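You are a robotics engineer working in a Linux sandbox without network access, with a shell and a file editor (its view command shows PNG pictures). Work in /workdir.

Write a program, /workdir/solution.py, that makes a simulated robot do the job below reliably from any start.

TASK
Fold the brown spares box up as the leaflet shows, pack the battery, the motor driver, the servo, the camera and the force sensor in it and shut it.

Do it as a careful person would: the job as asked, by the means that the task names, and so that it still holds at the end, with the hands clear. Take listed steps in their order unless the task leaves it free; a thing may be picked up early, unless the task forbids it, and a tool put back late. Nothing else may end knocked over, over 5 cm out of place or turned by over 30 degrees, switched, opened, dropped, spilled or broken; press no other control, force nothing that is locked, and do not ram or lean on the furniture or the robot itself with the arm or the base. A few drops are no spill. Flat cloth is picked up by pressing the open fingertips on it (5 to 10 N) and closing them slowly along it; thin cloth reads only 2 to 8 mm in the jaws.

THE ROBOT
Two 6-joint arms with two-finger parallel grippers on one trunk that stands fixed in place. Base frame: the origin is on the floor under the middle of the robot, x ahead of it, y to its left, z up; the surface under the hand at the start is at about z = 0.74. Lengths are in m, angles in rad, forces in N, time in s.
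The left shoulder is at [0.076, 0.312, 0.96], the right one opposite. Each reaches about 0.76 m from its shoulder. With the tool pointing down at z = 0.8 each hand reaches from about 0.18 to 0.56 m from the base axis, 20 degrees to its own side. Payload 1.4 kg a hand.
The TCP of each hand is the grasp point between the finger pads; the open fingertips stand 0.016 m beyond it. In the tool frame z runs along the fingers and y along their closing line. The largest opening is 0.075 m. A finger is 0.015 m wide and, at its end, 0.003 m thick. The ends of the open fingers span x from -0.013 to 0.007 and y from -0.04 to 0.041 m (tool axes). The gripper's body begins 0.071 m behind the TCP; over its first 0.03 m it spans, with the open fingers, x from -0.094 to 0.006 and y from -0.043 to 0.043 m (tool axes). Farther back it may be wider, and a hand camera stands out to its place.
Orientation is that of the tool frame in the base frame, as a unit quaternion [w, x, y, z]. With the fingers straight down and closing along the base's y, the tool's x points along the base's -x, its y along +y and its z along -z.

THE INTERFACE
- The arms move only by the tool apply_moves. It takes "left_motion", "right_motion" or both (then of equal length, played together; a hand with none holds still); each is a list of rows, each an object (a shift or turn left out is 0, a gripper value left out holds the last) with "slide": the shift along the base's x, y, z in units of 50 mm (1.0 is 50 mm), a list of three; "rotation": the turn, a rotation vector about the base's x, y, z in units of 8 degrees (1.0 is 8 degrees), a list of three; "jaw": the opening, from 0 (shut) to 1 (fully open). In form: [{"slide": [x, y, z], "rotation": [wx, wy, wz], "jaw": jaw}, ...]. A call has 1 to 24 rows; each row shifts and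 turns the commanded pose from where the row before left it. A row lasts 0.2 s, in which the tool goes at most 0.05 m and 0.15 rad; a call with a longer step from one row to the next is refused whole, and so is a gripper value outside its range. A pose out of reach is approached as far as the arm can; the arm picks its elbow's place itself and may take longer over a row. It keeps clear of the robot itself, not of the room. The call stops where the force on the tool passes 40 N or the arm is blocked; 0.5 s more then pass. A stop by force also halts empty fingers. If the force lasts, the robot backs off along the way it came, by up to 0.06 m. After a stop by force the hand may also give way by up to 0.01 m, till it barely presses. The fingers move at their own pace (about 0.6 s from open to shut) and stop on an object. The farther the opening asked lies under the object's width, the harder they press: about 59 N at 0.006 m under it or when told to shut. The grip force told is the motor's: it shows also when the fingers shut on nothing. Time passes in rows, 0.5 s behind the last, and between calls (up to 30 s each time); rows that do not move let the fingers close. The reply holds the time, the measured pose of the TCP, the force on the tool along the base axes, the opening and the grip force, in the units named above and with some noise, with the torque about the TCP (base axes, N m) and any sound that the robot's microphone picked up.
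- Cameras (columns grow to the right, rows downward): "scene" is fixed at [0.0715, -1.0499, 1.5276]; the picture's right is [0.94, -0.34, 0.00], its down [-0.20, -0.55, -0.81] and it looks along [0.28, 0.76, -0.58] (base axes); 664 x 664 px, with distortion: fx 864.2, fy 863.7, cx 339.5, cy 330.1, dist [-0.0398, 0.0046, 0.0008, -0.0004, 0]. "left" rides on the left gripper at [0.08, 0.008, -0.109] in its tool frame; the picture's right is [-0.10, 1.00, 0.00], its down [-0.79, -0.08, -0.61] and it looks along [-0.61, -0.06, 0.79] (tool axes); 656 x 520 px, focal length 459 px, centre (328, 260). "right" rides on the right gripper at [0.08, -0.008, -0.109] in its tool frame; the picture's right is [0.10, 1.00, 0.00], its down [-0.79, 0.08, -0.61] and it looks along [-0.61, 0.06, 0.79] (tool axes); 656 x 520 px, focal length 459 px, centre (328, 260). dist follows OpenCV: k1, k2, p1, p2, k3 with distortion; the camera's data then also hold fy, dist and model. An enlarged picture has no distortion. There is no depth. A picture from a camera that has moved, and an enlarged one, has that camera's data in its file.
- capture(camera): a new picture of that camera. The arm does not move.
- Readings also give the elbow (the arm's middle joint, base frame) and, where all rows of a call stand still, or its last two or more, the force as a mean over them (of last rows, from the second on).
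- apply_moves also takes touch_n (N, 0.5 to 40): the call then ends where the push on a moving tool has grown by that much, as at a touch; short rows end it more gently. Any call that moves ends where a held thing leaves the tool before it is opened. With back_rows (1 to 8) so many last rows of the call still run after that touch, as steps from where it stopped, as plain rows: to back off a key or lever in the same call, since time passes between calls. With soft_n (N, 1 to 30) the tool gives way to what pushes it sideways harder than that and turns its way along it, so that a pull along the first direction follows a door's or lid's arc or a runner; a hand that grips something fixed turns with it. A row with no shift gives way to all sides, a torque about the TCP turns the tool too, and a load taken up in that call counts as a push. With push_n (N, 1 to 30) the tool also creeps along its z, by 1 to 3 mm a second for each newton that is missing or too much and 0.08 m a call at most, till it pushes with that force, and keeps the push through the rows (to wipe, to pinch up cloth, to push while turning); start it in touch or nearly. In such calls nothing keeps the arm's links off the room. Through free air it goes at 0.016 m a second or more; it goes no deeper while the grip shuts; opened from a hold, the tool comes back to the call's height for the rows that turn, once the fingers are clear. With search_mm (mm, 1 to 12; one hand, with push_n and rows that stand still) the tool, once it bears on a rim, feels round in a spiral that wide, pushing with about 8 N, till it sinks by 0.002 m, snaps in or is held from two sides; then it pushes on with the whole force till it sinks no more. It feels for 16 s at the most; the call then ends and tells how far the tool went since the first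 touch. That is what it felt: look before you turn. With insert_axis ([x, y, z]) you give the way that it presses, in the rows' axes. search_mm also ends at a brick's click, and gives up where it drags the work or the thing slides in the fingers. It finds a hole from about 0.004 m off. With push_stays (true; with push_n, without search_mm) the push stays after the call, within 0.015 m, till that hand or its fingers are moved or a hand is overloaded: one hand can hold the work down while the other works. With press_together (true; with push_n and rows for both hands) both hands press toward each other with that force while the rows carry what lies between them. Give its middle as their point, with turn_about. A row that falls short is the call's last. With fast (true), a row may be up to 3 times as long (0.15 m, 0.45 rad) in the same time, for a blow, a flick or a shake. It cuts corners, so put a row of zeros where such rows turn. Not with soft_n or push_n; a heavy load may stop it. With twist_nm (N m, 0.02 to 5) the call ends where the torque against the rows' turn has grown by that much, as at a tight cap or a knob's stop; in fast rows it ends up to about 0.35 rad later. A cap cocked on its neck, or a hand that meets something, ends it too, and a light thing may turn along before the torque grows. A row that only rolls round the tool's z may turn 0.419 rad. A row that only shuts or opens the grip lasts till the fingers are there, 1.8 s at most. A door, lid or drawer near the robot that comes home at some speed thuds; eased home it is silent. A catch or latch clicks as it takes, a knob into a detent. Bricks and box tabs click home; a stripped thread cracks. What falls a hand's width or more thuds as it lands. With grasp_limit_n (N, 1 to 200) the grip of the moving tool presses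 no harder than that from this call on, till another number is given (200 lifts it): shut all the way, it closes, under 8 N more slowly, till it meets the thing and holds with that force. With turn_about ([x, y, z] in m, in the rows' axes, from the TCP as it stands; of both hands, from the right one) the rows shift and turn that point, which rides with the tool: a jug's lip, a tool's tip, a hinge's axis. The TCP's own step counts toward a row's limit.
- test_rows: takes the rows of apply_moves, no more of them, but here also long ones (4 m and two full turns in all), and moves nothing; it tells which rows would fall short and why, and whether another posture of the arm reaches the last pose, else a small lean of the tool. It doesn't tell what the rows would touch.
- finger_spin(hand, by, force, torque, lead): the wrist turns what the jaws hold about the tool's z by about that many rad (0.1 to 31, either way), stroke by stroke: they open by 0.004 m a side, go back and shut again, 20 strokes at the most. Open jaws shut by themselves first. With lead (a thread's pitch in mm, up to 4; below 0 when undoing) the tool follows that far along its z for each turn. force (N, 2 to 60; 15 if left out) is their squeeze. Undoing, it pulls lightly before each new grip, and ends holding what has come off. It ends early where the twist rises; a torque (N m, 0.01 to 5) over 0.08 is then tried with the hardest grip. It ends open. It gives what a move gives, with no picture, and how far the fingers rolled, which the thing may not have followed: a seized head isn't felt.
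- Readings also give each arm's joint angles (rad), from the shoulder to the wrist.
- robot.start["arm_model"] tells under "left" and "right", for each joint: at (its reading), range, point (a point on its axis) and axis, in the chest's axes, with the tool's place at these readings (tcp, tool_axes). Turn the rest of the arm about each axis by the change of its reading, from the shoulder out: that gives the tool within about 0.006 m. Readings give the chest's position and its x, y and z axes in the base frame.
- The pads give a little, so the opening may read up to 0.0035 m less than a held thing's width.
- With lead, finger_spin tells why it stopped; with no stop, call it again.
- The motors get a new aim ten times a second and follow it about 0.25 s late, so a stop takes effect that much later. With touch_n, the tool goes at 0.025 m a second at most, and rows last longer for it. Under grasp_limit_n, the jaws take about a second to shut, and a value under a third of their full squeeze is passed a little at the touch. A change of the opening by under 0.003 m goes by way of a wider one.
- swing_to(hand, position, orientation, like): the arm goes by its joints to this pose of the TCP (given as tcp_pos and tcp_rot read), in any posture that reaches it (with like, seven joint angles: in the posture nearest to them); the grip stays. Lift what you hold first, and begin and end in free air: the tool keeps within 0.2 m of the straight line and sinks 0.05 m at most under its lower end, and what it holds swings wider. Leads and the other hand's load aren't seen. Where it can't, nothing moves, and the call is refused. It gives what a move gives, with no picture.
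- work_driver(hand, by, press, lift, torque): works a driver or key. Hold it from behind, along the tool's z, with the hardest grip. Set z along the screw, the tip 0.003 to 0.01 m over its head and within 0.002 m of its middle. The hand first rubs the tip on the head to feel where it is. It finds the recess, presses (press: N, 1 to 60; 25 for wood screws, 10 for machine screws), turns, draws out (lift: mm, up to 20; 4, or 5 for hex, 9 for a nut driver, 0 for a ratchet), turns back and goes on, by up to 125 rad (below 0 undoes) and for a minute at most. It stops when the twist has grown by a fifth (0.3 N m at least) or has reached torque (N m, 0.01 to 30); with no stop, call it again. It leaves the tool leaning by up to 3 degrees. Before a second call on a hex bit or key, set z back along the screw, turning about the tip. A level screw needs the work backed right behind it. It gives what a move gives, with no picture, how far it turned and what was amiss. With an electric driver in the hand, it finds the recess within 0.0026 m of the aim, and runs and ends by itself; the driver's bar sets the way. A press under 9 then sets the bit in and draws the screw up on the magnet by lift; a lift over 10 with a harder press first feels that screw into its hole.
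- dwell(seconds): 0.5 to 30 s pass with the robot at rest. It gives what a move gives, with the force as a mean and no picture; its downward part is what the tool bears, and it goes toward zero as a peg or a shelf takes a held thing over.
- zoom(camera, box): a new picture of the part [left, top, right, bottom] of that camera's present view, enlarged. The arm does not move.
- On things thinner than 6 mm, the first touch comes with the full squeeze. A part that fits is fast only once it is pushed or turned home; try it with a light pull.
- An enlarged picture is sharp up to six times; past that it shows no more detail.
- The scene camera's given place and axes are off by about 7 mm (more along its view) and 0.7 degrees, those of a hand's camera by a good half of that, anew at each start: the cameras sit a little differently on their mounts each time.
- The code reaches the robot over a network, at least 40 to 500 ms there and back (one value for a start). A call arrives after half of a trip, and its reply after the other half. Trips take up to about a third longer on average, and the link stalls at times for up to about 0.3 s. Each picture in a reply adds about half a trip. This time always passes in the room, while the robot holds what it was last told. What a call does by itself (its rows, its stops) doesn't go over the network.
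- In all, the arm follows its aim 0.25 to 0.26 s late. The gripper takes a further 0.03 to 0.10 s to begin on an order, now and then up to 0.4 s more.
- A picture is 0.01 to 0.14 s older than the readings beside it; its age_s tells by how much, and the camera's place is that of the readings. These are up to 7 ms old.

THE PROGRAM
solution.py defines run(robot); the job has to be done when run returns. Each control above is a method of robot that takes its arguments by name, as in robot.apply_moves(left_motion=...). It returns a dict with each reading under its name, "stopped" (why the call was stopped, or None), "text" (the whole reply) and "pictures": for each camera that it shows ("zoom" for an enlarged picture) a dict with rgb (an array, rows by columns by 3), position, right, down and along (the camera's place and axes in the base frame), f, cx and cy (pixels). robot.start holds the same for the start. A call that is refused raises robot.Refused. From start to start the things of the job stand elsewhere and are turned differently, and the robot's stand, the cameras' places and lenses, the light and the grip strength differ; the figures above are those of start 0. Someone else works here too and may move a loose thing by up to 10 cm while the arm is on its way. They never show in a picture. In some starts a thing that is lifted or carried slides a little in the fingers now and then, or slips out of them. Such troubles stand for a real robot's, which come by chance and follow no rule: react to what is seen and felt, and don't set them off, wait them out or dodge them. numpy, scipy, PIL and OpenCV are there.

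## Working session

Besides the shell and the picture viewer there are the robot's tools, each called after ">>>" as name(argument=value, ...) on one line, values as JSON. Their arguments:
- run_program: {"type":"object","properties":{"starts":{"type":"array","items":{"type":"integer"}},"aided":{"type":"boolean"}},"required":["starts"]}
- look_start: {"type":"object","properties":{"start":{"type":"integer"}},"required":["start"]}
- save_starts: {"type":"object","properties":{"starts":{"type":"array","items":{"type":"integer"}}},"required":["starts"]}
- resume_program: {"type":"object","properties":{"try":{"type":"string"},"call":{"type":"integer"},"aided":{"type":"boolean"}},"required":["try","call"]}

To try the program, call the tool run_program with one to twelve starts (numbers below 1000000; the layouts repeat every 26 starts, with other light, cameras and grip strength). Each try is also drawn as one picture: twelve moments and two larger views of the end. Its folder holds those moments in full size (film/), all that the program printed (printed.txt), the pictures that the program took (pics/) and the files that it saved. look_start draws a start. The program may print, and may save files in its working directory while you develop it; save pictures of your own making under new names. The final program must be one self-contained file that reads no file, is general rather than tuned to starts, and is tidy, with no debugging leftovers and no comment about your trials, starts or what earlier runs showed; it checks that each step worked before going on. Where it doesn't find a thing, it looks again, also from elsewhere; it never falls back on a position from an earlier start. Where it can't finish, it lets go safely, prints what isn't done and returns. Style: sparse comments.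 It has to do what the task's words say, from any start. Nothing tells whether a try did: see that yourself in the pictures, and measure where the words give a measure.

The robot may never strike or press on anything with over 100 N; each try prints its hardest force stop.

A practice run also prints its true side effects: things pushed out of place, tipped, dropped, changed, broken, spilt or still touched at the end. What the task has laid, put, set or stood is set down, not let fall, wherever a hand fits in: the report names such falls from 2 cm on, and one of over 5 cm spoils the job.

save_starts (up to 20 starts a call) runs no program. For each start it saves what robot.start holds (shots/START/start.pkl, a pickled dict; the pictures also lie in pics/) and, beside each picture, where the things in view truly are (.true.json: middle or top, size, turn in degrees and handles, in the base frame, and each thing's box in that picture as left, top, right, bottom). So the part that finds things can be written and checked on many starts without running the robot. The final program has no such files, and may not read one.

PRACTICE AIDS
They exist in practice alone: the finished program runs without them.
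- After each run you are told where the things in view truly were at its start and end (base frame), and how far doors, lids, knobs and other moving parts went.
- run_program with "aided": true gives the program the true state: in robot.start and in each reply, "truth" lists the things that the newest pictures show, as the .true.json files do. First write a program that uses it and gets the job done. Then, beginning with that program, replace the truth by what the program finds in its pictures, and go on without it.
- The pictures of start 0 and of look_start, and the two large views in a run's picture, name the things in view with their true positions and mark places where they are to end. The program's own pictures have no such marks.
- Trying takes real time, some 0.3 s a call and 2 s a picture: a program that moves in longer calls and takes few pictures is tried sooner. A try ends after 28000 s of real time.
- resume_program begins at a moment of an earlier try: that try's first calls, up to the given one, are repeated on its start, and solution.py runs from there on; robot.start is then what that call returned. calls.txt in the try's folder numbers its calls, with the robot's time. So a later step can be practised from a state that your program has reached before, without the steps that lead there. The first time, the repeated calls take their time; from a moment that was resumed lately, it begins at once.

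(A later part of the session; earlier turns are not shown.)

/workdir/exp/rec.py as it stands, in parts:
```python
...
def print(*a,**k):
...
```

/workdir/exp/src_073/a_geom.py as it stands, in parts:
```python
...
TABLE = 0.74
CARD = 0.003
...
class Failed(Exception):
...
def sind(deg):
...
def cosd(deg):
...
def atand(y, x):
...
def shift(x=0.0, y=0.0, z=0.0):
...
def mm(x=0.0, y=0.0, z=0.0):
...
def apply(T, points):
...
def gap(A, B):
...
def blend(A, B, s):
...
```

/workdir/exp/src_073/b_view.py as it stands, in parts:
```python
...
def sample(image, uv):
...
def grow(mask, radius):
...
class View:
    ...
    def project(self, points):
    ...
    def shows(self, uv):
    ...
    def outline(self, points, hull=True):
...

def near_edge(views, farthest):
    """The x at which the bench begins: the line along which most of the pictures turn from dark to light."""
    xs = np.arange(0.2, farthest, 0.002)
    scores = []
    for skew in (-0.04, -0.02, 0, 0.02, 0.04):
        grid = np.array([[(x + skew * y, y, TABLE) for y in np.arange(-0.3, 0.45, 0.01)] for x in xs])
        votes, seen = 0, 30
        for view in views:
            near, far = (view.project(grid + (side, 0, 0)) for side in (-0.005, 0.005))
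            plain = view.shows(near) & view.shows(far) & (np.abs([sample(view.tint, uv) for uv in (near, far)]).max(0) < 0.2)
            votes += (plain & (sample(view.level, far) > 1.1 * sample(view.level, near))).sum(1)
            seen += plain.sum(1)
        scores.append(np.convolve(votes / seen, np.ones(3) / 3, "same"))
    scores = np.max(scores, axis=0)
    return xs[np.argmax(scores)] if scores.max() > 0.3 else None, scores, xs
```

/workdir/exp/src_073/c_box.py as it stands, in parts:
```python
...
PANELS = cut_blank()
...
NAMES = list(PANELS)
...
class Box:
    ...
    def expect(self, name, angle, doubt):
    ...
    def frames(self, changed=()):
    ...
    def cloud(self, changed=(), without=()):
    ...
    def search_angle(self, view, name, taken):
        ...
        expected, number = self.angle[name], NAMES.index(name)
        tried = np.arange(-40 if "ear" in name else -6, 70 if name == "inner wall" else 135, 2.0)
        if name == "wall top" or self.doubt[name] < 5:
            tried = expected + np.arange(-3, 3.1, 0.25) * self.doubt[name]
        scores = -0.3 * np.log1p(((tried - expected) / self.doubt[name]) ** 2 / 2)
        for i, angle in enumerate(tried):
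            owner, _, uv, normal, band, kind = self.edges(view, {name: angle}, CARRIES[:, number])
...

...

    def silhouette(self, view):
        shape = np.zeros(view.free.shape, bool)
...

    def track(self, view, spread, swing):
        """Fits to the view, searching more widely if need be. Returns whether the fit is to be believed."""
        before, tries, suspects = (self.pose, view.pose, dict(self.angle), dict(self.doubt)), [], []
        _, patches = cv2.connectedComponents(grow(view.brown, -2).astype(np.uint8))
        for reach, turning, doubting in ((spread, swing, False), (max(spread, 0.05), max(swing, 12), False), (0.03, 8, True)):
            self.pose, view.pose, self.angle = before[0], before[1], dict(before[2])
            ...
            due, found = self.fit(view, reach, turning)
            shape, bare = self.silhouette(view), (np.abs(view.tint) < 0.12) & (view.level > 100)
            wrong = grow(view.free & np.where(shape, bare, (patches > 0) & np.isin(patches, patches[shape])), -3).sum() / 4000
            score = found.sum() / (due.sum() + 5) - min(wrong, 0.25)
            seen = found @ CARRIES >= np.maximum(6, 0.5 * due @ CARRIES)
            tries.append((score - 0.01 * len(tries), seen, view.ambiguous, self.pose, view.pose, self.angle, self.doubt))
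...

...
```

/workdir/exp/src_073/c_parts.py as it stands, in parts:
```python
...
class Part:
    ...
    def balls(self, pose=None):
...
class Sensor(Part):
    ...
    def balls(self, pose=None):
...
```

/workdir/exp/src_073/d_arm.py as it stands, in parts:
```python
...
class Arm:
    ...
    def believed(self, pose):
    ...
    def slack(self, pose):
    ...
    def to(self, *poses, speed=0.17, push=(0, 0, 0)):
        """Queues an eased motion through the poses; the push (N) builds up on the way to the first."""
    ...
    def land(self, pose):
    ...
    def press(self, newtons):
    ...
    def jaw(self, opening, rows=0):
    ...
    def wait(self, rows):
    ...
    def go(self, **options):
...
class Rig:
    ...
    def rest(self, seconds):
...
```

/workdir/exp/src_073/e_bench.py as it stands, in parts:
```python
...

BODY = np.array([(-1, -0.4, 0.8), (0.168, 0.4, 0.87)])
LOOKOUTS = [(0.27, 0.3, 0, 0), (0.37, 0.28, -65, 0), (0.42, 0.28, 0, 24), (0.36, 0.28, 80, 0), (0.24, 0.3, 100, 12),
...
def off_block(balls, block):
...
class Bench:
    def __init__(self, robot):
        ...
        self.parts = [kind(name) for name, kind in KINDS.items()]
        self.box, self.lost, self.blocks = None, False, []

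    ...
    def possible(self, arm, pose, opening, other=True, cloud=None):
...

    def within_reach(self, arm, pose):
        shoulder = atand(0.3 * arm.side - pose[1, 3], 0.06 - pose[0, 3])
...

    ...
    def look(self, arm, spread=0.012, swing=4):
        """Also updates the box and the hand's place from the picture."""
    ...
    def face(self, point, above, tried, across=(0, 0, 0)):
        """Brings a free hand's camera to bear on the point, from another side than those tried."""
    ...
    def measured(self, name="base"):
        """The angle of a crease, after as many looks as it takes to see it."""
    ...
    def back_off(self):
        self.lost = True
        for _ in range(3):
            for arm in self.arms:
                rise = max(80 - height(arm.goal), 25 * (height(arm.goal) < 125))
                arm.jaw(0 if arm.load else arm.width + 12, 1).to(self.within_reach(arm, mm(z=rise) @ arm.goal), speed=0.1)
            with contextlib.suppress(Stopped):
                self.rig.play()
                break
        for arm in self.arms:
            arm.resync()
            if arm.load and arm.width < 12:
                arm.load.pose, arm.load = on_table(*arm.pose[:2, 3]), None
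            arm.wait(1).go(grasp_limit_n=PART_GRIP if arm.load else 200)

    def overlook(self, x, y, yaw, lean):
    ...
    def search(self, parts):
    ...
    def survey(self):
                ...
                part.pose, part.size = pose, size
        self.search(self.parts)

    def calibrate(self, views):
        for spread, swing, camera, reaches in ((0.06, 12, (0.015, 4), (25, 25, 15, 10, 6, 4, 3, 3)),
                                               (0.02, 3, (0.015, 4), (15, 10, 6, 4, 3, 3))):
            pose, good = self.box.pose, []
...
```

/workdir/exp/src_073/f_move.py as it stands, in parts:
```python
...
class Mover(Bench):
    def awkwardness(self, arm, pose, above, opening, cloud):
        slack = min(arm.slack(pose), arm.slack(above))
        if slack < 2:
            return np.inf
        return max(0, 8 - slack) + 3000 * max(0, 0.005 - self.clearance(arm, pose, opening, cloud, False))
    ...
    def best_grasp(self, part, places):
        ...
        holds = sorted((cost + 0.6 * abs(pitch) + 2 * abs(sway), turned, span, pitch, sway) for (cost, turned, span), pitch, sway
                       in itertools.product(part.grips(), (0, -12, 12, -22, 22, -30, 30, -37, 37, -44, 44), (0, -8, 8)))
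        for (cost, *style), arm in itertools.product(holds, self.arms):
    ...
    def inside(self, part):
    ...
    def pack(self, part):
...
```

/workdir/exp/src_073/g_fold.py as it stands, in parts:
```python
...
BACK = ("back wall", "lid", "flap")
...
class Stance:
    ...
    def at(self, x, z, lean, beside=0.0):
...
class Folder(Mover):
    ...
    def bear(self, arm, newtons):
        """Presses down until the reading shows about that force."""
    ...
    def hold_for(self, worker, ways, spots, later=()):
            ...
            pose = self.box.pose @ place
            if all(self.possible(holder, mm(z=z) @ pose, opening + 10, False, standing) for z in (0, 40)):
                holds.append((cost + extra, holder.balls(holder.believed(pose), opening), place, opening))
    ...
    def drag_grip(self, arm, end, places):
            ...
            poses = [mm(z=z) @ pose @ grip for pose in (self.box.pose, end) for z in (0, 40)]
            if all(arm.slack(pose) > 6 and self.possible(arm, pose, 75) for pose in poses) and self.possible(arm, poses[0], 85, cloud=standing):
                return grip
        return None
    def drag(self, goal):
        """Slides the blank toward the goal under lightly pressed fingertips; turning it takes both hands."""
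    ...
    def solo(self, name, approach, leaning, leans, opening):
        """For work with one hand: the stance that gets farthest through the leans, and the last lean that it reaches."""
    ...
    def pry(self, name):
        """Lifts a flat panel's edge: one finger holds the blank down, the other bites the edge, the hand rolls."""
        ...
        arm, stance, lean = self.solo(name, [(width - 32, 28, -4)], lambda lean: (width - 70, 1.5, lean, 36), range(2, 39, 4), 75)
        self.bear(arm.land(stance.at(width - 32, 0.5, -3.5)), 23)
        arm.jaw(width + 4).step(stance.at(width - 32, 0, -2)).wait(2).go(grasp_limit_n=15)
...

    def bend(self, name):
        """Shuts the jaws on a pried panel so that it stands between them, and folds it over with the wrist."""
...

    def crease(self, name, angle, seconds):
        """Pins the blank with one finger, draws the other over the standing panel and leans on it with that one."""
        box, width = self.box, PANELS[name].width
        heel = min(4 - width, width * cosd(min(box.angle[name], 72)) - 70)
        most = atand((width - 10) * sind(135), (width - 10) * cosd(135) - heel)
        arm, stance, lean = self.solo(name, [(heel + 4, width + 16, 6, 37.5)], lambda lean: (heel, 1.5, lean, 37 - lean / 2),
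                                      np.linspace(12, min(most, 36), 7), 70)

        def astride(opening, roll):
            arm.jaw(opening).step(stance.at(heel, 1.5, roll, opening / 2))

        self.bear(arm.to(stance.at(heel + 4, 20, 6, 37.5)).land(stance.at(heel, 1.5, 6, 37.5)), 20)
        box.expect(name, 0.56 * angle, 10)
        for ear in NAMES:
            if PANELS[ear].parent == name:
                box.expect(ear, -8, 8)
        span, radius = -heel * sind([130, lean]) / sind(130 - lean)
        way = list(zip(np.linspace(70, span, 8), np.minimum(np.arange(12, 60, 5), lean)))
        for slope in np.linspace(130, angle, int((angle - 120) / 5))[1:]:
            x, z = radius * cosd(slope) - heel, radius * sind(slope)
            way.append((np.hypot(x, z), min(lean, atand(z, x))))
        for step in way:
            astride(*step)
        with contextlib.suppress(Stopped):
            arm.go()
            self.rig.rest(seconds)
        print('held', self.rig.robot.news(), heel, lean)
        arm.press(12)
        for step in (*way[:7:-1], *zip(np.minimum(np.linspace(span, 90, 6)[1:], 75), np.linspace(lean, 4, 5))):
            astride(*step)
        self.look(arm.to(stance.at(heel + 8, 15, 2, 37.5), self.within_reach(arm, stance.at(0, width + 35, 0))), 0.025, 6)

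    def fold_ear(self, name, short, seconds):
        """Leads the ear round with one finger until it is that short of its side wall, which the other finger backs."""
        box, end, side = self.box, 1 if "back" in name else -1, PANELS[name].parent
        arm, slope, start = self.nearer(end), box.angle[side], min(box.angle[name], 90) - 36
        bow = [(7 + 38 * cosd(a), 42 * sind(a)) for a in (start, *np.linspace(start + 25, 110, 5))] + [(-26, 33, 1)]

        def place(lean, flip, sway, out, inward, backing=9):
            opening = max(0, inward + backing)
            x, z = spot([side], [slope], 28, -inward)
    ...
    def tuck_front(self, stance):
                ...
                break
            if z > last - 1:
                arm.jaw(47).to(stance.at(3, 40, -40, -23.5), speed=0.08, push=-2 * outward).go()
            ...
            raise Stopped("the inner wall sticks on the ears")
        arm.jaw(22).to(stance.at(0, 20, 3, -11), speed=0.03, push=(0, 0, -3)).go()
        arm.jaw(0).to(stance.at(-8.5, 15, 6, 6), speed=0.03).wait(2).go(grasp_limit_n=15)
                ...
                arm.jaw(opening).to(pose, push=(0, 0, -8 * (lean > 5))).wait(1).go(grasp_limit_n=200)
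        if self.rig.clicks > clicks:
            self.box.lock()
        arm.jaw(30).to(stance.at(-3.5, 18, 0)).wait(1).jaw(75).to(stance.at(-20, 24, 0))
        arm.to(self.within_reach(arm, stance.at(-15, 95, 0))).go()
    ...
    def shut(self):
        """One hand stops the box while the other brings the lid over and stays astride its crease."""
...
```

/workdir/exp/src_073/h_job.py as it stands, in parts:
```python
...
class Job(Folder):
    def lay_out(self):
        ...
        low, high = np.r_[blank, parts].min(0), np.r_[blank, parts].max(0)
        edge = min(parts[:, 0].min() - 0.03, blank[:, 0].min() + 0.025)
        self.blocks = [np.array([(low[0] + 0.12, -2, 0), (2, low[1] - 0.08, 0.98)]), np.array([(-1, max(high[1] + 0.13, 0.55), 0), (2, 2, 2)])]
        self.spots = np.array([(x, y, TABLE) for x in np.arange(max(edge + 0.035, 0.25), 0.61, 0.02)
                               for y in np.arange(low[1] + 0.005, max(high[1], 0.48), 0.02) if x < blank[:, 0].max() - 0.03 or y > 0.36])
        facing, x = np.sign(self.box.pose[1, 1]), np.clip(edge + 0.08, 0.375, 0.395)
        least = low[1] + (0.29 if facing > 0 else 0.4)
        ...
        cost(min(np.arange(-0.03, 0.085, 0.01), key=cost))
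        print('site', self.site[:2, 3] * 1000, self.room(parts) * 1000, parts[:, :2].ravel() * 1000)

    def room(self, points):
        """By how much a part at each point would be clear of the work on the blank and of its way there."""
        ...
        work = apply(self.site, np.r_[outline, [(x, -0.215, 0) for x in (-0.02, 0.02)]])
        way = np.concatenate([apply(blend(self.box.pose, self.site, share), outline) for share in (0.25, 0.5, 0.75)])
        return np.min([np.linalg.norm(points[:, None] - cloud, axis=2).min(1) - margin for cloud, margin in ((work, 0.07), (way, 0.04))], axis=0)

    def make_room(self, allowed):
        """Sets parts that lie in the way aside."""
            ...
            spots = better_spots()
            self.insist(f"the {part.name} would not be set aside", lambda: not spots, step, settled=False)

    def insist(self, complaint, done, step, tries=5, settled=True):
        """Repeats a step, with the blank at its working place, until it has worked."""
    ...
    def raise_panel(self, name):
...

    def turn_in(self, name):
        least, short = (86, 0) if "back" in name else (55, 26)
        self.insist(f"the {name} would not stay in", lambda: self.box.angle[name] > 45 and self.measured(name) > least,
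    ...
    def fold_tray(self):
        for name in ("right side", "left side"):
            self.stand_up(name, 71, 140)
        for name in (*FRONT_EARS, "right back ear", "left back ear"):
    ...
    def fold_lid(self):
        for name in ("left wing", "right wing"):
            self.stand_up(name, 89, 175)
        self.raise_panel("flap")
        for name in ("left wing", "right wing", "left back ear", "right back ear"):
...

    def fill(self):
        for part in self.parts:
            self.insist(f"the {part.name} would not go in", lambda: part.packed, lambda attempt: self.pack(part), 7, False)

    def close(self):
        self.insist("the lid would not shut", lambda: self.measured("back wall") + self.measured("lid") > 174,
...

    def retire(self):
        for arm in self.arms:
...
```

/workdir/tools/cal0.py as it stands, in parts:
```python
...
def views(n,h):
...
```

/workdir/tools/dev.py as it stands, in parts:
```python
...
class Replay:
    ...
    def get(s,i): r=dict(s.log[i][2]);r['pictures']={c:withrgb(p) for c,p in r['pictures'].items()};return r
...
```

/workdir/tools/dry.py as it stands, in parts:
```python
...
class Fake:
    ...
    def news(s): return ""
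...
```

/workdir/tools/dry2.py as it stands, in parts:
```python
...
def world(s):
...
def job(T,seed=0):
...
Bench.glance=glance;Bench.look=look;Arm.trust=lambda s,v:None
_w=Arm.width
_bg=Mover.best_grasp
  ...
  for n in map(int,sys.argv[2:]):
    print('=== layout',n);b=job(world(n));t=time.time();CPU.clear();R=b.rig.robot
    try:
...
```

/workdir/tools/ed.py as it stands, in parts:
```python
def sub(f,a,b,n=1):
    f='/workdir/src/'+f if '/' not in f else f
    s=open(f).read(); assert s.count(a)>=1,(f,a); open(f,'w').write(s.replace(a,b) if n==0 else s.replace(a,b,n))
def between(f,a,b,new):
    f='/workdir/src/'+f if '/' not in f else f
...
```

```bash
cd /workdir && cat tools/dry.py | head -60; ./py - <<'E'
import sys; sys.path.insert(0,'tools')
from ed import *
between('b_view.py','\ndef near_edge',None,'''
def near_edge(views, farthest):
    """The x at which the bench begins: the line along which the pictures turn from dark to light, if there is one."""
    xs, scores = np.arange(0.16, farthest, 0.002), []
    for skew in (-0.04, -0.02, 0, 0.02, 0.04):
        grid = np.array([[(x + skew * y, y, TABLE) for y in np.arange(-0.3, 0.45, 0.01)] for x in xs])
        votes, seen = 0, 30
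        for view in views:
            near, far = (view.project(grid + (side, 0, 0)) for side in (-0.005, 0.005))
            plain = view.shows(near) & view.shows(far) & (np.abs([sample(view.tint, uv) for uv in (near, far)]).max(0) < 0.2)
            votes += (plain & (sample(view.level, far) > 1.1 * sample(view.level, near))).sum(1)
            seen += plain.sum(1)
        scores.append(np.convolve(votes / seen, np.ones(3) / 3, "same"))
    return xs[np.argmax(np.max(scores, axis=0))] if np.max(scores) > 0.35 else None


''')
# box
sub('c_box.py','''        if name == "wall top" or self.doubt[name] < 5:
            tried = expected + np.arange(-3, 3.1, 0.25) * self.doubt[name]
''','''        if name == "wall top" or self.doubt[name] < 5 or name not in self.unseen:
            tried = expected + np.arange(-3, 3.1, 0.25) * self.doubt[name]
''')
sub('c_box.py','''70 if name == "inner wall" else 135, 2.0)''','''{"inner wall": 80, "back wall": 96, "lid": 100}.get(name, 135), 2.0)''')
between('c_box.py','    def silhouette','    def track','''    def mismatch(self, view):
        """How much card the view shows outside the box's outline, and bare bench inside it."""
        shape, bare = np.zeros(view.free.shape, bool), (np.abs(view.tint) < 0.12) & (view.level > 100)
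        for panel, T in zip(PANELS.values(), self.frames()):
            for z in (-CARD / 2, CARD / 2):
                shape |= view.outline(apply(T, np.insert(panel.outline / 1000, 2, z, axis=1)), hull=False)
        _, patches = cv2.connectedComponents(grow(view.brown, -2).astype(np.uint8))
        return grow(view.free & np.where(shape, bare, (patches > 0) & np.isin(patches, patches[shape])), -3).sum() / 4000

''')
sub('c_box.py','''        _, patches = cv2.connectedComponents(grow(view.brown, -2).astype(np.uint8))
        for reach, turning''','''        for reach, turning''')
between('c_box.py','            shape, bare = self.silhouette','            seen = found @','''            score = found.sum() / (due.sum() + 5) - min(self.mismatch(view), 0.25)
''')
# bench
sub('e_bench.py','(0.168, 0.4, 0.87)','(0.173, 0.4, 0.873)')
sub('e_bench.py','self.box, self.lost, self.blocks = None, False, []','self.box, self.edge, self.lost, self.blocks = None, None, False, []')
sub('e_bench.py','''        self.search(self.parts)

''','''        self.search(self.parts)
        nearest = min(part.pose[0, 3] for part in self.parts)
        self.edge = near_edge(views[1:], min(nearest - 0.01, x)) or min(nearest - 0.04, self.box.cloud()[:, 0].min() + 0.025)

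''')
sub('e_bench.py','''    def within_reach(''','''    def over_bench(self, pose, opening):
        return pose[0, 3] - abs(pose[0, 1]) * opening / 2000 > self.edge + 0.025

    def within_reach(''')
# move
sub('f_move.py','''        if slack < 2:
''','''        if slack < 2 or off_block(arm.balls(arm.believed(above), 75), BODY) < 0:
''')
sub('f_move.py','(0, -8, 8)))','(0, -8, 8, -14, 14)))')
# fold
sub('g_fold.py','''            if all(self.possible(holder, mm(z=z) @ pose, opening + 10, False, standing) for z in (0, 40)):''',
'''            if self.over_bench(pose, opening) and all(self.possible(holder, mm(z=z) @ pose, opening + 10, False, standing) for z in (0, 40)):''')
sub('g_fold.py','''            if all(arm.slack(pose) > 6 and self.possible(arm, pose, 75) for pose in poses) and self.possible(arm, poses[0], 85, cloud=standing):
                return grip''','''            if all(self.over_bench(pose, 75) and arm.slack(pose) > 6 and self.possible(arm, pose, 75) for pose in poses):
                if self.possible(arm, poses[0], 85, cloud=standing):
                    return grip''')
sub('g_fold.py','-3.5)), 23)','-3.5)), 21)')
between('g_fold.py','    def bend(','    def fold_ear','''    def crease(self, name, angle, seconds):
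        """Pins the blank with one finger, rolls the panel's edge up with the other and then leans on the panel with that one."""
        box, width, start = self.box, PANELS[name].width, min(self.box.angle[name], 72)
        heel, level, slip = 72 - width * cosd(start), np.interp(start, (25, 60), (-1, 6)), np.interp(start, (40, 60), (5, 1))
        most = atand((width - 10) * sind(135), (width - 10) * cosd(135) + heel)
        arm, stance, lean = self.solo(name, [(6 - heel, width * sind(start) + 20, level, 37.5)],
                                      lambda lean: (-heel, 1.5, lean, 37 - lean / 2), np.linspace(12, min(most, 38), 7), 70)

        def astride(*steps):
            for opening, roll in steps:
                arm.jaw(opening).step(stance.at(-heel, 1.5 - roll / 20, roll, opening / 2))
            return arm

        rolls = np.linspace(level, lean, 6)
        backs = heel - slip * np.linspace(0.3, 1, 6)
        rises = np.minimum(sind(start - level) + (backs * sind(rolls) - heel * sind(level) - 2) / width, sind(70))
        way = list(zip(backs * cosd(rolls) + width * np.sqrt(1 - rises ** 2), rolls))
        back, reached, pressing = backs[-1], lean + np.degrees(np.arcsin(rises[-1])), []
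        if rises[-1] > sind(55):
            (span, radius), reached = back * sind([130, lean]) / sind(130 - lean), 125
            way += [(opening, lean) for opening in np.linspace(way[-1][0], span, 5)[1:]]
            for slope in np.linspace(130, angle, int((angle - 120) / 7))[1:]:
                x, z = radius * cosd(slope) + back, radius * sind(slope)
                roll = min(lean, atand(z, x))
                if back * cosd(roll) + width * cosd(slope - roll) > 2:
                    reached = slope - 5
                    pressing.append((np.hypot(x, z), roll))
        arm.to(stance.at(5 - heel, 12, level, 37.5))
        self.bear(arm.land(stance.at(-heel, 1.5, level, 37.5)), 19)
        box.expect(name, max(start, 0.6 * (reached - 14)), 10)
        for ear in NAMES:
            if PANELS[ear].parent == name:
                box.expect(ear, -2, 6)
        with contextlib.suppress(Stopped):
            astride(*way, *pressing).go()
            self.rig.rest(seconds if pressing else 0.5)
        print('held', self.rig.robot.news(), round(heel), round(lean), round(reached))
        arm.press(12)
        astride(*pressing[::-1], *zip(np.minimum(np.linspace(way[-1][0], 90, 6), 75), np.linspace(lean, 4, 6)))
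        self.look(arm.to(stance.at(8 - heel, 15, 2, 37.5), self.within_reach(arm, stance.at(4, width + 35, 0))), 0.025, 6)

''')
between('g_fold.py','        arm.jaw(22).to(stance.at(0, 20, 3, -11)','        if self.rig.clicks > clicks:','''        for _ in range(3):
            # The fingertip strokes downward as it closes, which draws the wall top over.
            for x in np.arange(-6.5, 4 - min(arm.opening, 32), -3.2)[::-1]:
                z = 49.5 - np.sqrt((46 + x / 3) ** 2 - (x + 7) ** 2)
                arm.to(stance.at(x, z, 1, 1.5 - x / 2), speed=0.04, push=(0, 0, -8)).jaw(3 - x, 1)
            arm.wait(1).go()
            for opening, z, lean in ((6, 5, 3), (19, 6, 3), (20, 22, 3), (0, 20, 6), (0, 15, 11), (0, 13, 18), (28, 24, 0)):
                if self.rig.clicks < clicks + 2:
                    pose = self.within_reach(arm, stance.at(-8 - opening / 4, z, lean, (5 + 20 * sind(lean)) / cosd(lean)))
                    arm.jaw(opening).to(pose, push=(0, 0, -8 * (opening < 10))).wait(1).go()
            if self.rig.clicks > clicks:
                break
''')
sub('g_fold.py','            if z > last - 1:','            if z > last - 1.5:')
sub('g_fold.py','arm.jaw(30).to(stance.at(-3.5, 18, 0))','arm.jaw(30, 1).to(stance.at(-3.5, 18, 0))')
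# job
sub('h_job.py','''        edge = min(parts[:, 0].min() - 0.03, blank[:, 0].min() + 0.025)
''','')
sub('h_job.py','max(edge + 0.035, 0.25)','max(self.edge + 0.05, 0.26)')
sub('h_job.py','np.clip(edge + 0.08, 0.375, 0.395)','max(self.edge + 0.086, 0.38)')
sub('h_job.py','''        way = np.concatenate([apply(blend(self.box.pose, self.site, share), outline) for share in (0.25, 0.5, 0.75)])
''','''        first = self.site_for(self.nearest_first("side")[0])
        way = np.concatenate([apply(blend(self.box.pose, first, share), outline) for share in (0.25, 0.5, 0.75, 1)])
''')
sub('h_job.py','''    def room(self''','''    def nearest_first(self, kind):
        return [f"left {kind}", f"right {kind}"][::round(self.site[0, 0])]

    def site_for(self, name):
        """The working place for a crease: one on the robot's side has to lie over the bench, one on the far side in reach."""
        beyond = (self.site @ PANELS[name].hinge)[0, 3] - self.site[0, 3]
        x = max(self.edge + 0.138, 0.385) if beyond < 0 else np.clip(self.edge + 0.08, 0.375, 0.43)
        return shift(x - self.site[0, 3]) @ self.site if abs(beyond) > 0.05 else self.site

    def room(self''')
sub('h_job.py','lambda: not spots, step, settled=False)','lambda: not spots, step, crease=None)')
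between('h_job.py','    def insist(','    def turn_in','''    def insist(self, complaint, done, step, tries=5, crease="base"):
        """Repeats a step until it has worked, with the blank at the working place for a crease, if one is named."""
        cramped = False
        for attempt in range(tries):
            try:
                if done():
                    return
                if crease and cramped:
                    self.drag(shift((-0.015, 0, 0.015)[attempt % 3]) @ self.site_for(crease))
                elif crease:
                    self.settle(crease)
                cramped = False
                step(attempt)
            except Stopped as e:
                print('STOPPED', e)
                self.back_off()
            except OutOfReach as e:
                print('REACH', e)
                cramped = True
        if not done():
            raise Failed(complaint)

    def settle(self, name):
        site, hinge = self.site_for(name), PANELS[name].hinge

        def placed():
            self.measured()
            off = np.maximum(np.abs(gap(self.box.pose, site)), np.abs(gap(self.box.pose @ hinge, site @ hinge)))
            return np.all(off[[0, 1, 5]] < (0.028, 0.038, 0.15)) and self.box.pose[0, 3] > min(site[0, 3], self.edge + 0.08) - 0.018

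        self.make_room(0.035)
        self.insist("the blank would not slide into place", placed, lambda attempt: self.drag(site), 8, None)

    def lift_edge(self, name):
        self.insist(f"the {name} would not lift", lambda: PANELS[name].width * sind(min(self.measured(name), 90)) > 10.5,
                    lambda attempt: self.pry(name), 9, name)

    def stand_up(self, name, least, angle):
        def step(attempt):
            self.lift_edge(name)
            self.crease(name, angle + attempt, 1.5 + attempt / 2)

        self.insist(f"the {name} would not stay up", lambda: self.measured(name) > least, step, 8, name)

''')
sub('h_job.py','else (55, 26)','else (64, 19)')
sub('h_job.py','''        for name in ("right side", "left side"):
            self.stand_up(name, 71, 140)''','''        for name in self.nearest_first("side"):
            self.stand_up(name, 80, 158)''')
sub('h_job.py','''        for name in ("left wing", "right wing"):
            self.stand_up(name, 89, 175)
        self.raise_panel("flap")''','''        for name in self.nearest_first("wing")[::-1]:
            self.stand_up(name, 89, 174)
        self.stand_up("flap", 52, 130)''')
sub('h_job.py','''    def fill(self):
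''','''    def fill(self):
        for name in BACK:
            self.box.expect(name, self.box.angle[name], 0.5)
''')
sub('h_job.py','self.pack(part), 7, False)','self.pack(part), 7, None)')
between('h_job.py','    def close(','    def retire','''    def is_shut(self):
        """Whether a fresh picture shows the lid down, with none of the parts in sight and no card sticking out."""
        box = self.box
        if self.measured("back wall") + self.measured("lid") < 170:
            return False
        view = self.look(self.face(apply(box.pose, (0, -0.04, 0.048)), 120, [], across=box.pose[:3, 1]))
        print('shut?', box.mismatch(view), [part.name for part in view.parts])
        if self.lost or box.mismatch(view) > 0.6 or any(self.inside(part) for part in view.parts):
            for name, angle in zip(BACK, (60, 50, 55)):
                box.expect(name, angle, 30)
            self.measured("back wall"), self.measured("lid")
            return False
        return box.angle["back wall"] + box.angle["lid"] > 174

    def close(self):
        self.insist("the lid would not shut", self.is_shut, lambda attempt: self.shut(), crease=None)

''')
E
```

```text
# kinematic dry run
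from dev import *
import time
class Fake:
    Refused=KeyError
    def __init__(s,n=7):
        s.start=shot(n)[0]; s.s={k:v for k,v in s.start.items() if k!='pictures'}; s.s['text']='t:'; s.s['stopped']=None; s.t=0
        for h in('left','right'): s.s[h+'_ft_force']=[0,0,22]
    def apply_moves(s,**k):
        for h in('left','right'):
            for r in k.get(h+'_motion',[]):
                w=list(s.s[h+'_tcp_rot']);q=(Rot.from_rotvec(np.radians(8)*np.array(r['rotation']))*Rot.from_quat(w[1:]+w[:1])).as_quat()
                s.s[h+'_tcp_rot']=[q[3],*q[:3]];s.s[h+'_tcp_pos']=np.array(s.s[h+'_tcp_pos'])+0.05*np.array(r['slide']);s.s[h+'_grip_width']=r['jaw']*.075
        s.t+=.8+.2*max(len(k.get(h+'_motion',[])) for h in('left','right'))
        return dict(s.s)
    def news(s): return ""
    def dwell(s,seconds): s.t+=seconds;return dict(s.s)
def fakelook(s,arm,*a):
    s.rig.play();s.box.unseen.clear();s.lost=False
Bench.look=fakelook
_take=Arm.take;WORST=[]
def take(s,n):
    m=min(s.slack(p) for p,_,_ in s.rows[:n])
    if m<-1: WORST.append(round(m));print('   LIMIT',s.name,round(m),[f.name for f in __import__('traceback').extract_stack()[-6:-2]])
    return _take(s,n)
Arm.take=take
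def make(cls,x,y,yaw,seed=0):
    b=cls(Fake());b.box=Box(on_table(x,y,yaw));b.site=b.box.pose;rng=np.random.default_rng(seed)
    for a in b.arms:
        a.errors=rng.normal(size=len(SPREAD))*SPREAD*0.6*(seed>0);a.restart();b.park(a).go()
    return b
if __name__=='__main__':
    b=make(Folder,*map(float,sys.argv[1:4]));t=time.time()
    _r=Folder.roll_front
    def r(s):
        _r(s)
        s.box.lock()
    Folder.roll_front=r
    b.fold_tray();b.fold_lid();b.shut();print('sim',b.rig.robot.t,'cpu',time.time()-t)
```

```bash
cd /workdir && ./py - <<'E'
import sys; sys.path.insert(0,'tools')
from ed import *
f='/workdir/tools/dry2.py'
sub(f,"b=job(world(n));","b=job(world(n));b.edge=[.23,.33,.33,.28,.18,.23,.28,.23,.23,.18,.28,.28,.18][n];")
sub(f,"_w=Arm.width","Box.mismatch=lambda s,v:0\n_w=Arm.width")
E
(./py tools/dry2.py all 1 9 5 > /tmp/d1.txt 2>&1 &  ./py tools/dry2.py all 2 3 10 > /tmp/d2.txt 2>&1; wait); cat /tmp/d1.txt /tmp/d2.txt | grep -v "^pick\|^packed" | cut -c1-200 | awk '/^(solo|hold|held)/{printf "%s; ",$0;next}{print}' | sed 's/solo //g; s/\([0-9]\.[0-9][0-9][0-9]\)[0-9]*/\1/g; s/left/L/g; s/right/R/g'
```

```text
=== layout 1
site [416.  80.] [-4.125 77.172 25.189 -6.385  5.560] [ 515.  478.  658.  487.  411. -229.  488. -173.  635.  397.]
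room [-0.004  0.077  0.025  0.03   0.006] [[0.52, 0.48], [0.66, 0.49], [0.41, -0.23], [0.52, -0.2], [0.64, 0.4]] 24.0
L side L -25 3.5 38; L side L 0 4.0 38.0; held  26 38 70; L side L 0 4.0 38.0; held  32 38 140; L side L 0 4.0 33.666; held  57 34 155; R side L 0 0.0 38; R side L 0 0.0 38.0; held  26 38 70; R side L 0 0.0 38.0; held  32 38 140; R side L 0 0.0 38.0; held  57 38 155; hold 12 320 0.045 0.0 75; hold 7 320 0.068 8.0 75; hold 12 185 0.042 4.0 75; hold 12 185 0.041 0.0 75; inner wall R -14 4.84 38; hold 2 136 0.030 3.34 75; R wing L 0 0.0 38; R wing L 0 0.0 38.0; held  34 38 83; R wing L 0 0.0 38.0; held  42 38 155; R wing L 0 0.0 28.467; held  60 28 171; L wing L 0 0.0 34; L wing L 0 0.0 33.666; held  34 34 75; L wing L 0 0.0 33.666; held  40 34 155; L wing L 0 0.0 28.467; held  60 28 171; flap L 0 0.0 38; flap L 0 0.0 38.0; held  34 38 83; flap L 0 0.0 38.0; held  42 38 125; hold 3 21 0.039 3.34 75; [[35.0, 36.0, 0], [2.0, -28.0, 90], [-40.0, 31.0, -90], [50.0, -27.0, 90], [-48.0, -26.0, 180]]
shut? 0 []
sim 602 115 71 cpu 37 plan 0.9
=== layout 9
site [380.  60.] [ 41.345 -29.231 -35.859  47.088  -4.096] [ 258.  495.  209.  203.  228. -105.  234. -226.  520.  401.]
room [ 0.041  0.012  0.007  0.047 -0.004] [[0.26, 0.5], [0.36, 0.48], [0.32, -0.22], [0.23, -0.23], [0.52, 0.4]] 40.000
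L side L 0 0.0 38; L side L 0 0.0 38.0; held  26 38 70; L side L 0 0.0 38.0; held  32 38 140; L side L 0 2.0 38.0; held  57 38 155; R side L 0 2.0 38; R side L 25 1.5 38.0; held  26 38 70; R side L 0 0.0 38.0; held  32 38 140; R side L 0 0.0 38.0; held  57 38 155; hold 12 384 0.057 0.0 75; hold 12 385 0.048 4.0 75; hold 12 272 0.065 0.0 75; hold 12 273 0.083 4.0 75; inner wall R -14 0.84 38; hold 1 142 0.038 3.34 0; R wing L 0 0.0 38; R wing L 0 0.0 38.0; held  34 38 83; R wing L 0 0.0 38.0; held  42 38 155; R wing L 0 0.0 28.467; held  60 28 171; L wing L 0 0.0 38; L wing L 0 0.0 38.0; held  34 38 83; L wing L 0 0.0 38.0; held  42 38 155; L wing L 0 0.0 28.467; held  60 28 171; flap L 0 0.0 38; flap L 0 0.0 38.0; held  34 38 83; flap L 0 0.0 38.0; held  42 38 125; hold 3 22 0.037 3.34 75; [[35.0, 36.0, 0], [2.0, -28.0, -90], [-40.0, 31.0, 180], [50.0, -27.0, -90], [-48.0, -26.0, -90]]
shut? 0 []
sim 601 120 72 cpu 41 plan 0.8
=== layout 5
site [380.  70.] [ 53.363  116.003   3.916 -62.719  19.56  ] [ 638.  213.  530.  430.  284. -336.  278. -207.  370.  374.]
room [0.053 0.116 0.004 0.015 0.02 ] [[0.64, 0.21], [0.53, 0.43], [0.28, -0.34], [0.52, -0.33], [0.37, 0.37]] 20.200
R side L 0 0.0 38; R side L 0 0.0 38.0; held  26 38 70; R side L 0 0.0 38.0; held  32 38 140; R side L 0 2.0 38.0; held  57 38 155; L side L 0 0.0 38; L side L 0 0.0 38.0; held  26 38 70; L side L 0 0.0 38.0; held  32 38 140; L side L 0 0.0 38.0; held  57 38 155; hold 12 341 0.043 0.0 75; hold 12 342 0.039 0.0 75; hold 12 303 0.049 0.0 75; hold 11 303 0.043 4.0 75; inner wall L 14 0.84 38; hold 3 92 0.033 3.34 75; L wing R 0 0.0 38; L wing R 0 0.0 38.0; held  34 38 83; L wing R 0 0.0 38.0; held  42 38 155; L wing R 0 0.0 28.467; held  60 28 171; R wing R 0 0.0 38; R wing R 0 0.0 38.0; held  34 38 83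; R wing R 0 0.0 38.0; held  42 38 155; R wing R 0 0.0 28.467; held  60 28 171; flap R 0 0.0 38; flap R 0 0.0 38.0; held  34 38 83; flap R 0 0.0 38.0; held  42 38 125; hold 2 28 0.047 5.84 75; [[35.0, 32.0, 180], [2.0, -28.0, 90], [-40.0, 35.0, 0], [50.0, -27.0, 180], [-48.0, -26.0, 180]]
shut? 0 []
sim 573 112 68 cpu 34 plan 0.1
=== layout 2
site [416.  30.] [-62.475  -29.433  71.834 118.259  54.847] [ 364.  109.  625.  243.  374. -364.  563. -426.  663.  369.]
room [0.022 0.021 0.072 0.118 0.055] [[0.38, 0.46], [0.54, 0.44], [0.37, -0.36], [0.56, -0.43], [0.66, 0.37]] 36.400
L side L -50 7.0 38; L side L -50 7.0 38.0; held  26 38 70; L side L -50 7.0 38.0; held  32 38 140; L side L -25 5.5 33.666; held  57 34 155; R side L 25 1.5 38; R side L 0 2.0 38.0; held  26 38 70; R side L 50 3.0 38.0; held  32 38 140; R side L 0 0.0 38.0; held  57 38 155; hold 12 311 0.048 0.0 75; hold 12 312 0.059 4.0 75; hold 12 216 0.043 0.0 75; hold 12 216 0.047 0.0 75; inner wall R -14 2.84 38; hold 3 126 0.030 3.34 75; R wing L 0 0.0 38; R wing L 0 0.0 38.0; held  34 38 83; R wing L 0 0.0 38.0; held  42 38 155; R wing L 0 0.0 28.467; held  60 28 171; L wing L 0 0.0 34; L wing L 0 0.0 33.666; held  34 34 75; L wing L 0 0.0 33.666; held  40 34 155; L wing L 0 0.0 28.467; held  60 28 171; flap L 0 0.0 38; flap L 0 0.0 38.0; held  34 38 83; flap L 0 0.0 38.0; held  42 38 125; hold 3 21 0.044 3.34 75; [[35.0, 36.0, 0], [2.0, -28.0, -90], [-40.0, 31.0, 0], [50.0, -27.0, 90], [-48.0, -26.0, 90]]
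shut? 0 []
sim 631 116 71 cpu 40 plan 0.4
=== layout 3
site [380.  30.] [-58.819  30.613  95.226   5.166  76.425] [ 425.  280.  615.  308.  366. -368.  355. -260.  669.  179.]
room [0.015 0.031 0.095 0.005 0.076] [[0.55, 0.38], [0.62, 0.31], [0.37, -0.37], [0.36, -0.26], [0.67, 0.18]] 21.400
L side L 0 2.0 38; L side L 0 4.0 38.0; held  26 38 70; L side L 0 4.0 38.0; held  32 38 140; L side L -50 7.0 38.0; held  57 38 155; R side L 0 2.0 38; R side L 25 1.5 38.0; held  26 38 70; R side L 25 1.5 38.0; held  32 38 140; R side L 0 0.0 38.0; held  57 38 155; hold 12 371 0.053 0.0 75; hold 12 372 0.065 0.0 75; hold 12 276 0.041 0.0 75; hold 12 277 0.056 0.0 75; inner wall R -14 0.84 38; hold 2 142 0.038 3.34 0; R wing L 0 0.0 38; R wing L 0 0.0 38.0; held  34 38 83; R wing L 0 0.0 38.0; held  42 38 155; R wing L 0 0.0 28.467; held  60 28 171; L wing L 0 0.0 38; L wing L 0 0.0 38.0; held  34 38 83; L wing L 0 0.0 38.0; held  42 38 155; L wing L 0 0.0 28.467; held  60 28 171; flap L 0 0.0 38; flap L 0 0.0 38.0; held  34 38 83; flap L 0 0.0 38.0; held  42 38 125; hold 3 22 0.041 3.34 75; [[35.0, 36.0, 0], [2.0, -28.0, 90], [-40.0, 35.0, 180], [50.0, -27.0, -90], [-48.0, -26.0, 90]]
shut? 0 []
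sim 625 107 71 cpu 40 plan 0.9
=== layout 10
site [380.  30.] [-66.626   86.874  61.679  42.766  97.245] [ 377.  331.  647.  394.  356. -320.  499. -322.  727.  311.]
room [0.026 0.087 0.062 0.043 0.097] [[0.37, 0.46], [0.65, 0.39], [0.36, -0.32], [0.5, -0.32], [0.73, 0.31]] 19.0
L side L 0 2.0 38; L side L 0 4.0 38.0; held  26 38 70; L side L 0 4.0 38.0; held  32 38 140; L side L -50 7.0 38.0; held  57 38 155; R side L 0 2.0 38; R side L 25 1.5 38.0; held  26 38 70; R side L 25 1.5 38.0; held  32 38 140; R side L 0 0.0 38.0; held  57 38 155; hold 12 371 0.053 0.0 75; hold 12 372 0.065 0.0 75; hold 12 276 0.041 0.0 75; hold 12 277 0.056 0.0 75; inner wall R -14 0.84 38; hold 3 142 0.038 3.34 0; R wing L 0 0.0 38; R wing L 0 0.0 38.0; held  34 38 83; R wing L 0 0.0 38.0; held  42 38 155; R wing L 0 0.0 28.467; held  60 28 171; L wing L 0 0.0 38; L wing L 0 0.0 38.0; held  34 38 83; L wing L 0 0.0 38.0; held  42 38 155; L wing L 0 0.0 28.467; held  60 28 171; flap L 0 0.0 38; flap L 0 0.0 38.0; held  34 38 83; flap L 0 0.0 38.0; held  42 38 125; hold 3 22 0.041 3.34 75; [[35.0, 36.0, 0], [2.0, -28.0, -90], [-40.0, 35.0, 0], [50.0, -27.0, 180], [-48.0, -26.0, 90]]
shut? 0 []
sim 622 108 71 cpu 36 plan 1.4
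```

```bash
cd /workdir && cat exp/main.py; cat >> exp/rec.py <<'E'
_play2=Rig.play
def _p2(s,**k):
    if s.readings['t']>globals().get('TMAX',1e9): raise SystemError('time cap')
    _play2(s,**k)
Rig.play=_p2
E
printf 'WATCH=1\nTMAX=1250\n' > exp/main.py; sed -i "s/print('site', self.site/print('site', self.edge, self.site/" src/h_job.py; ./mk main
```

```text
WATCH=0
```

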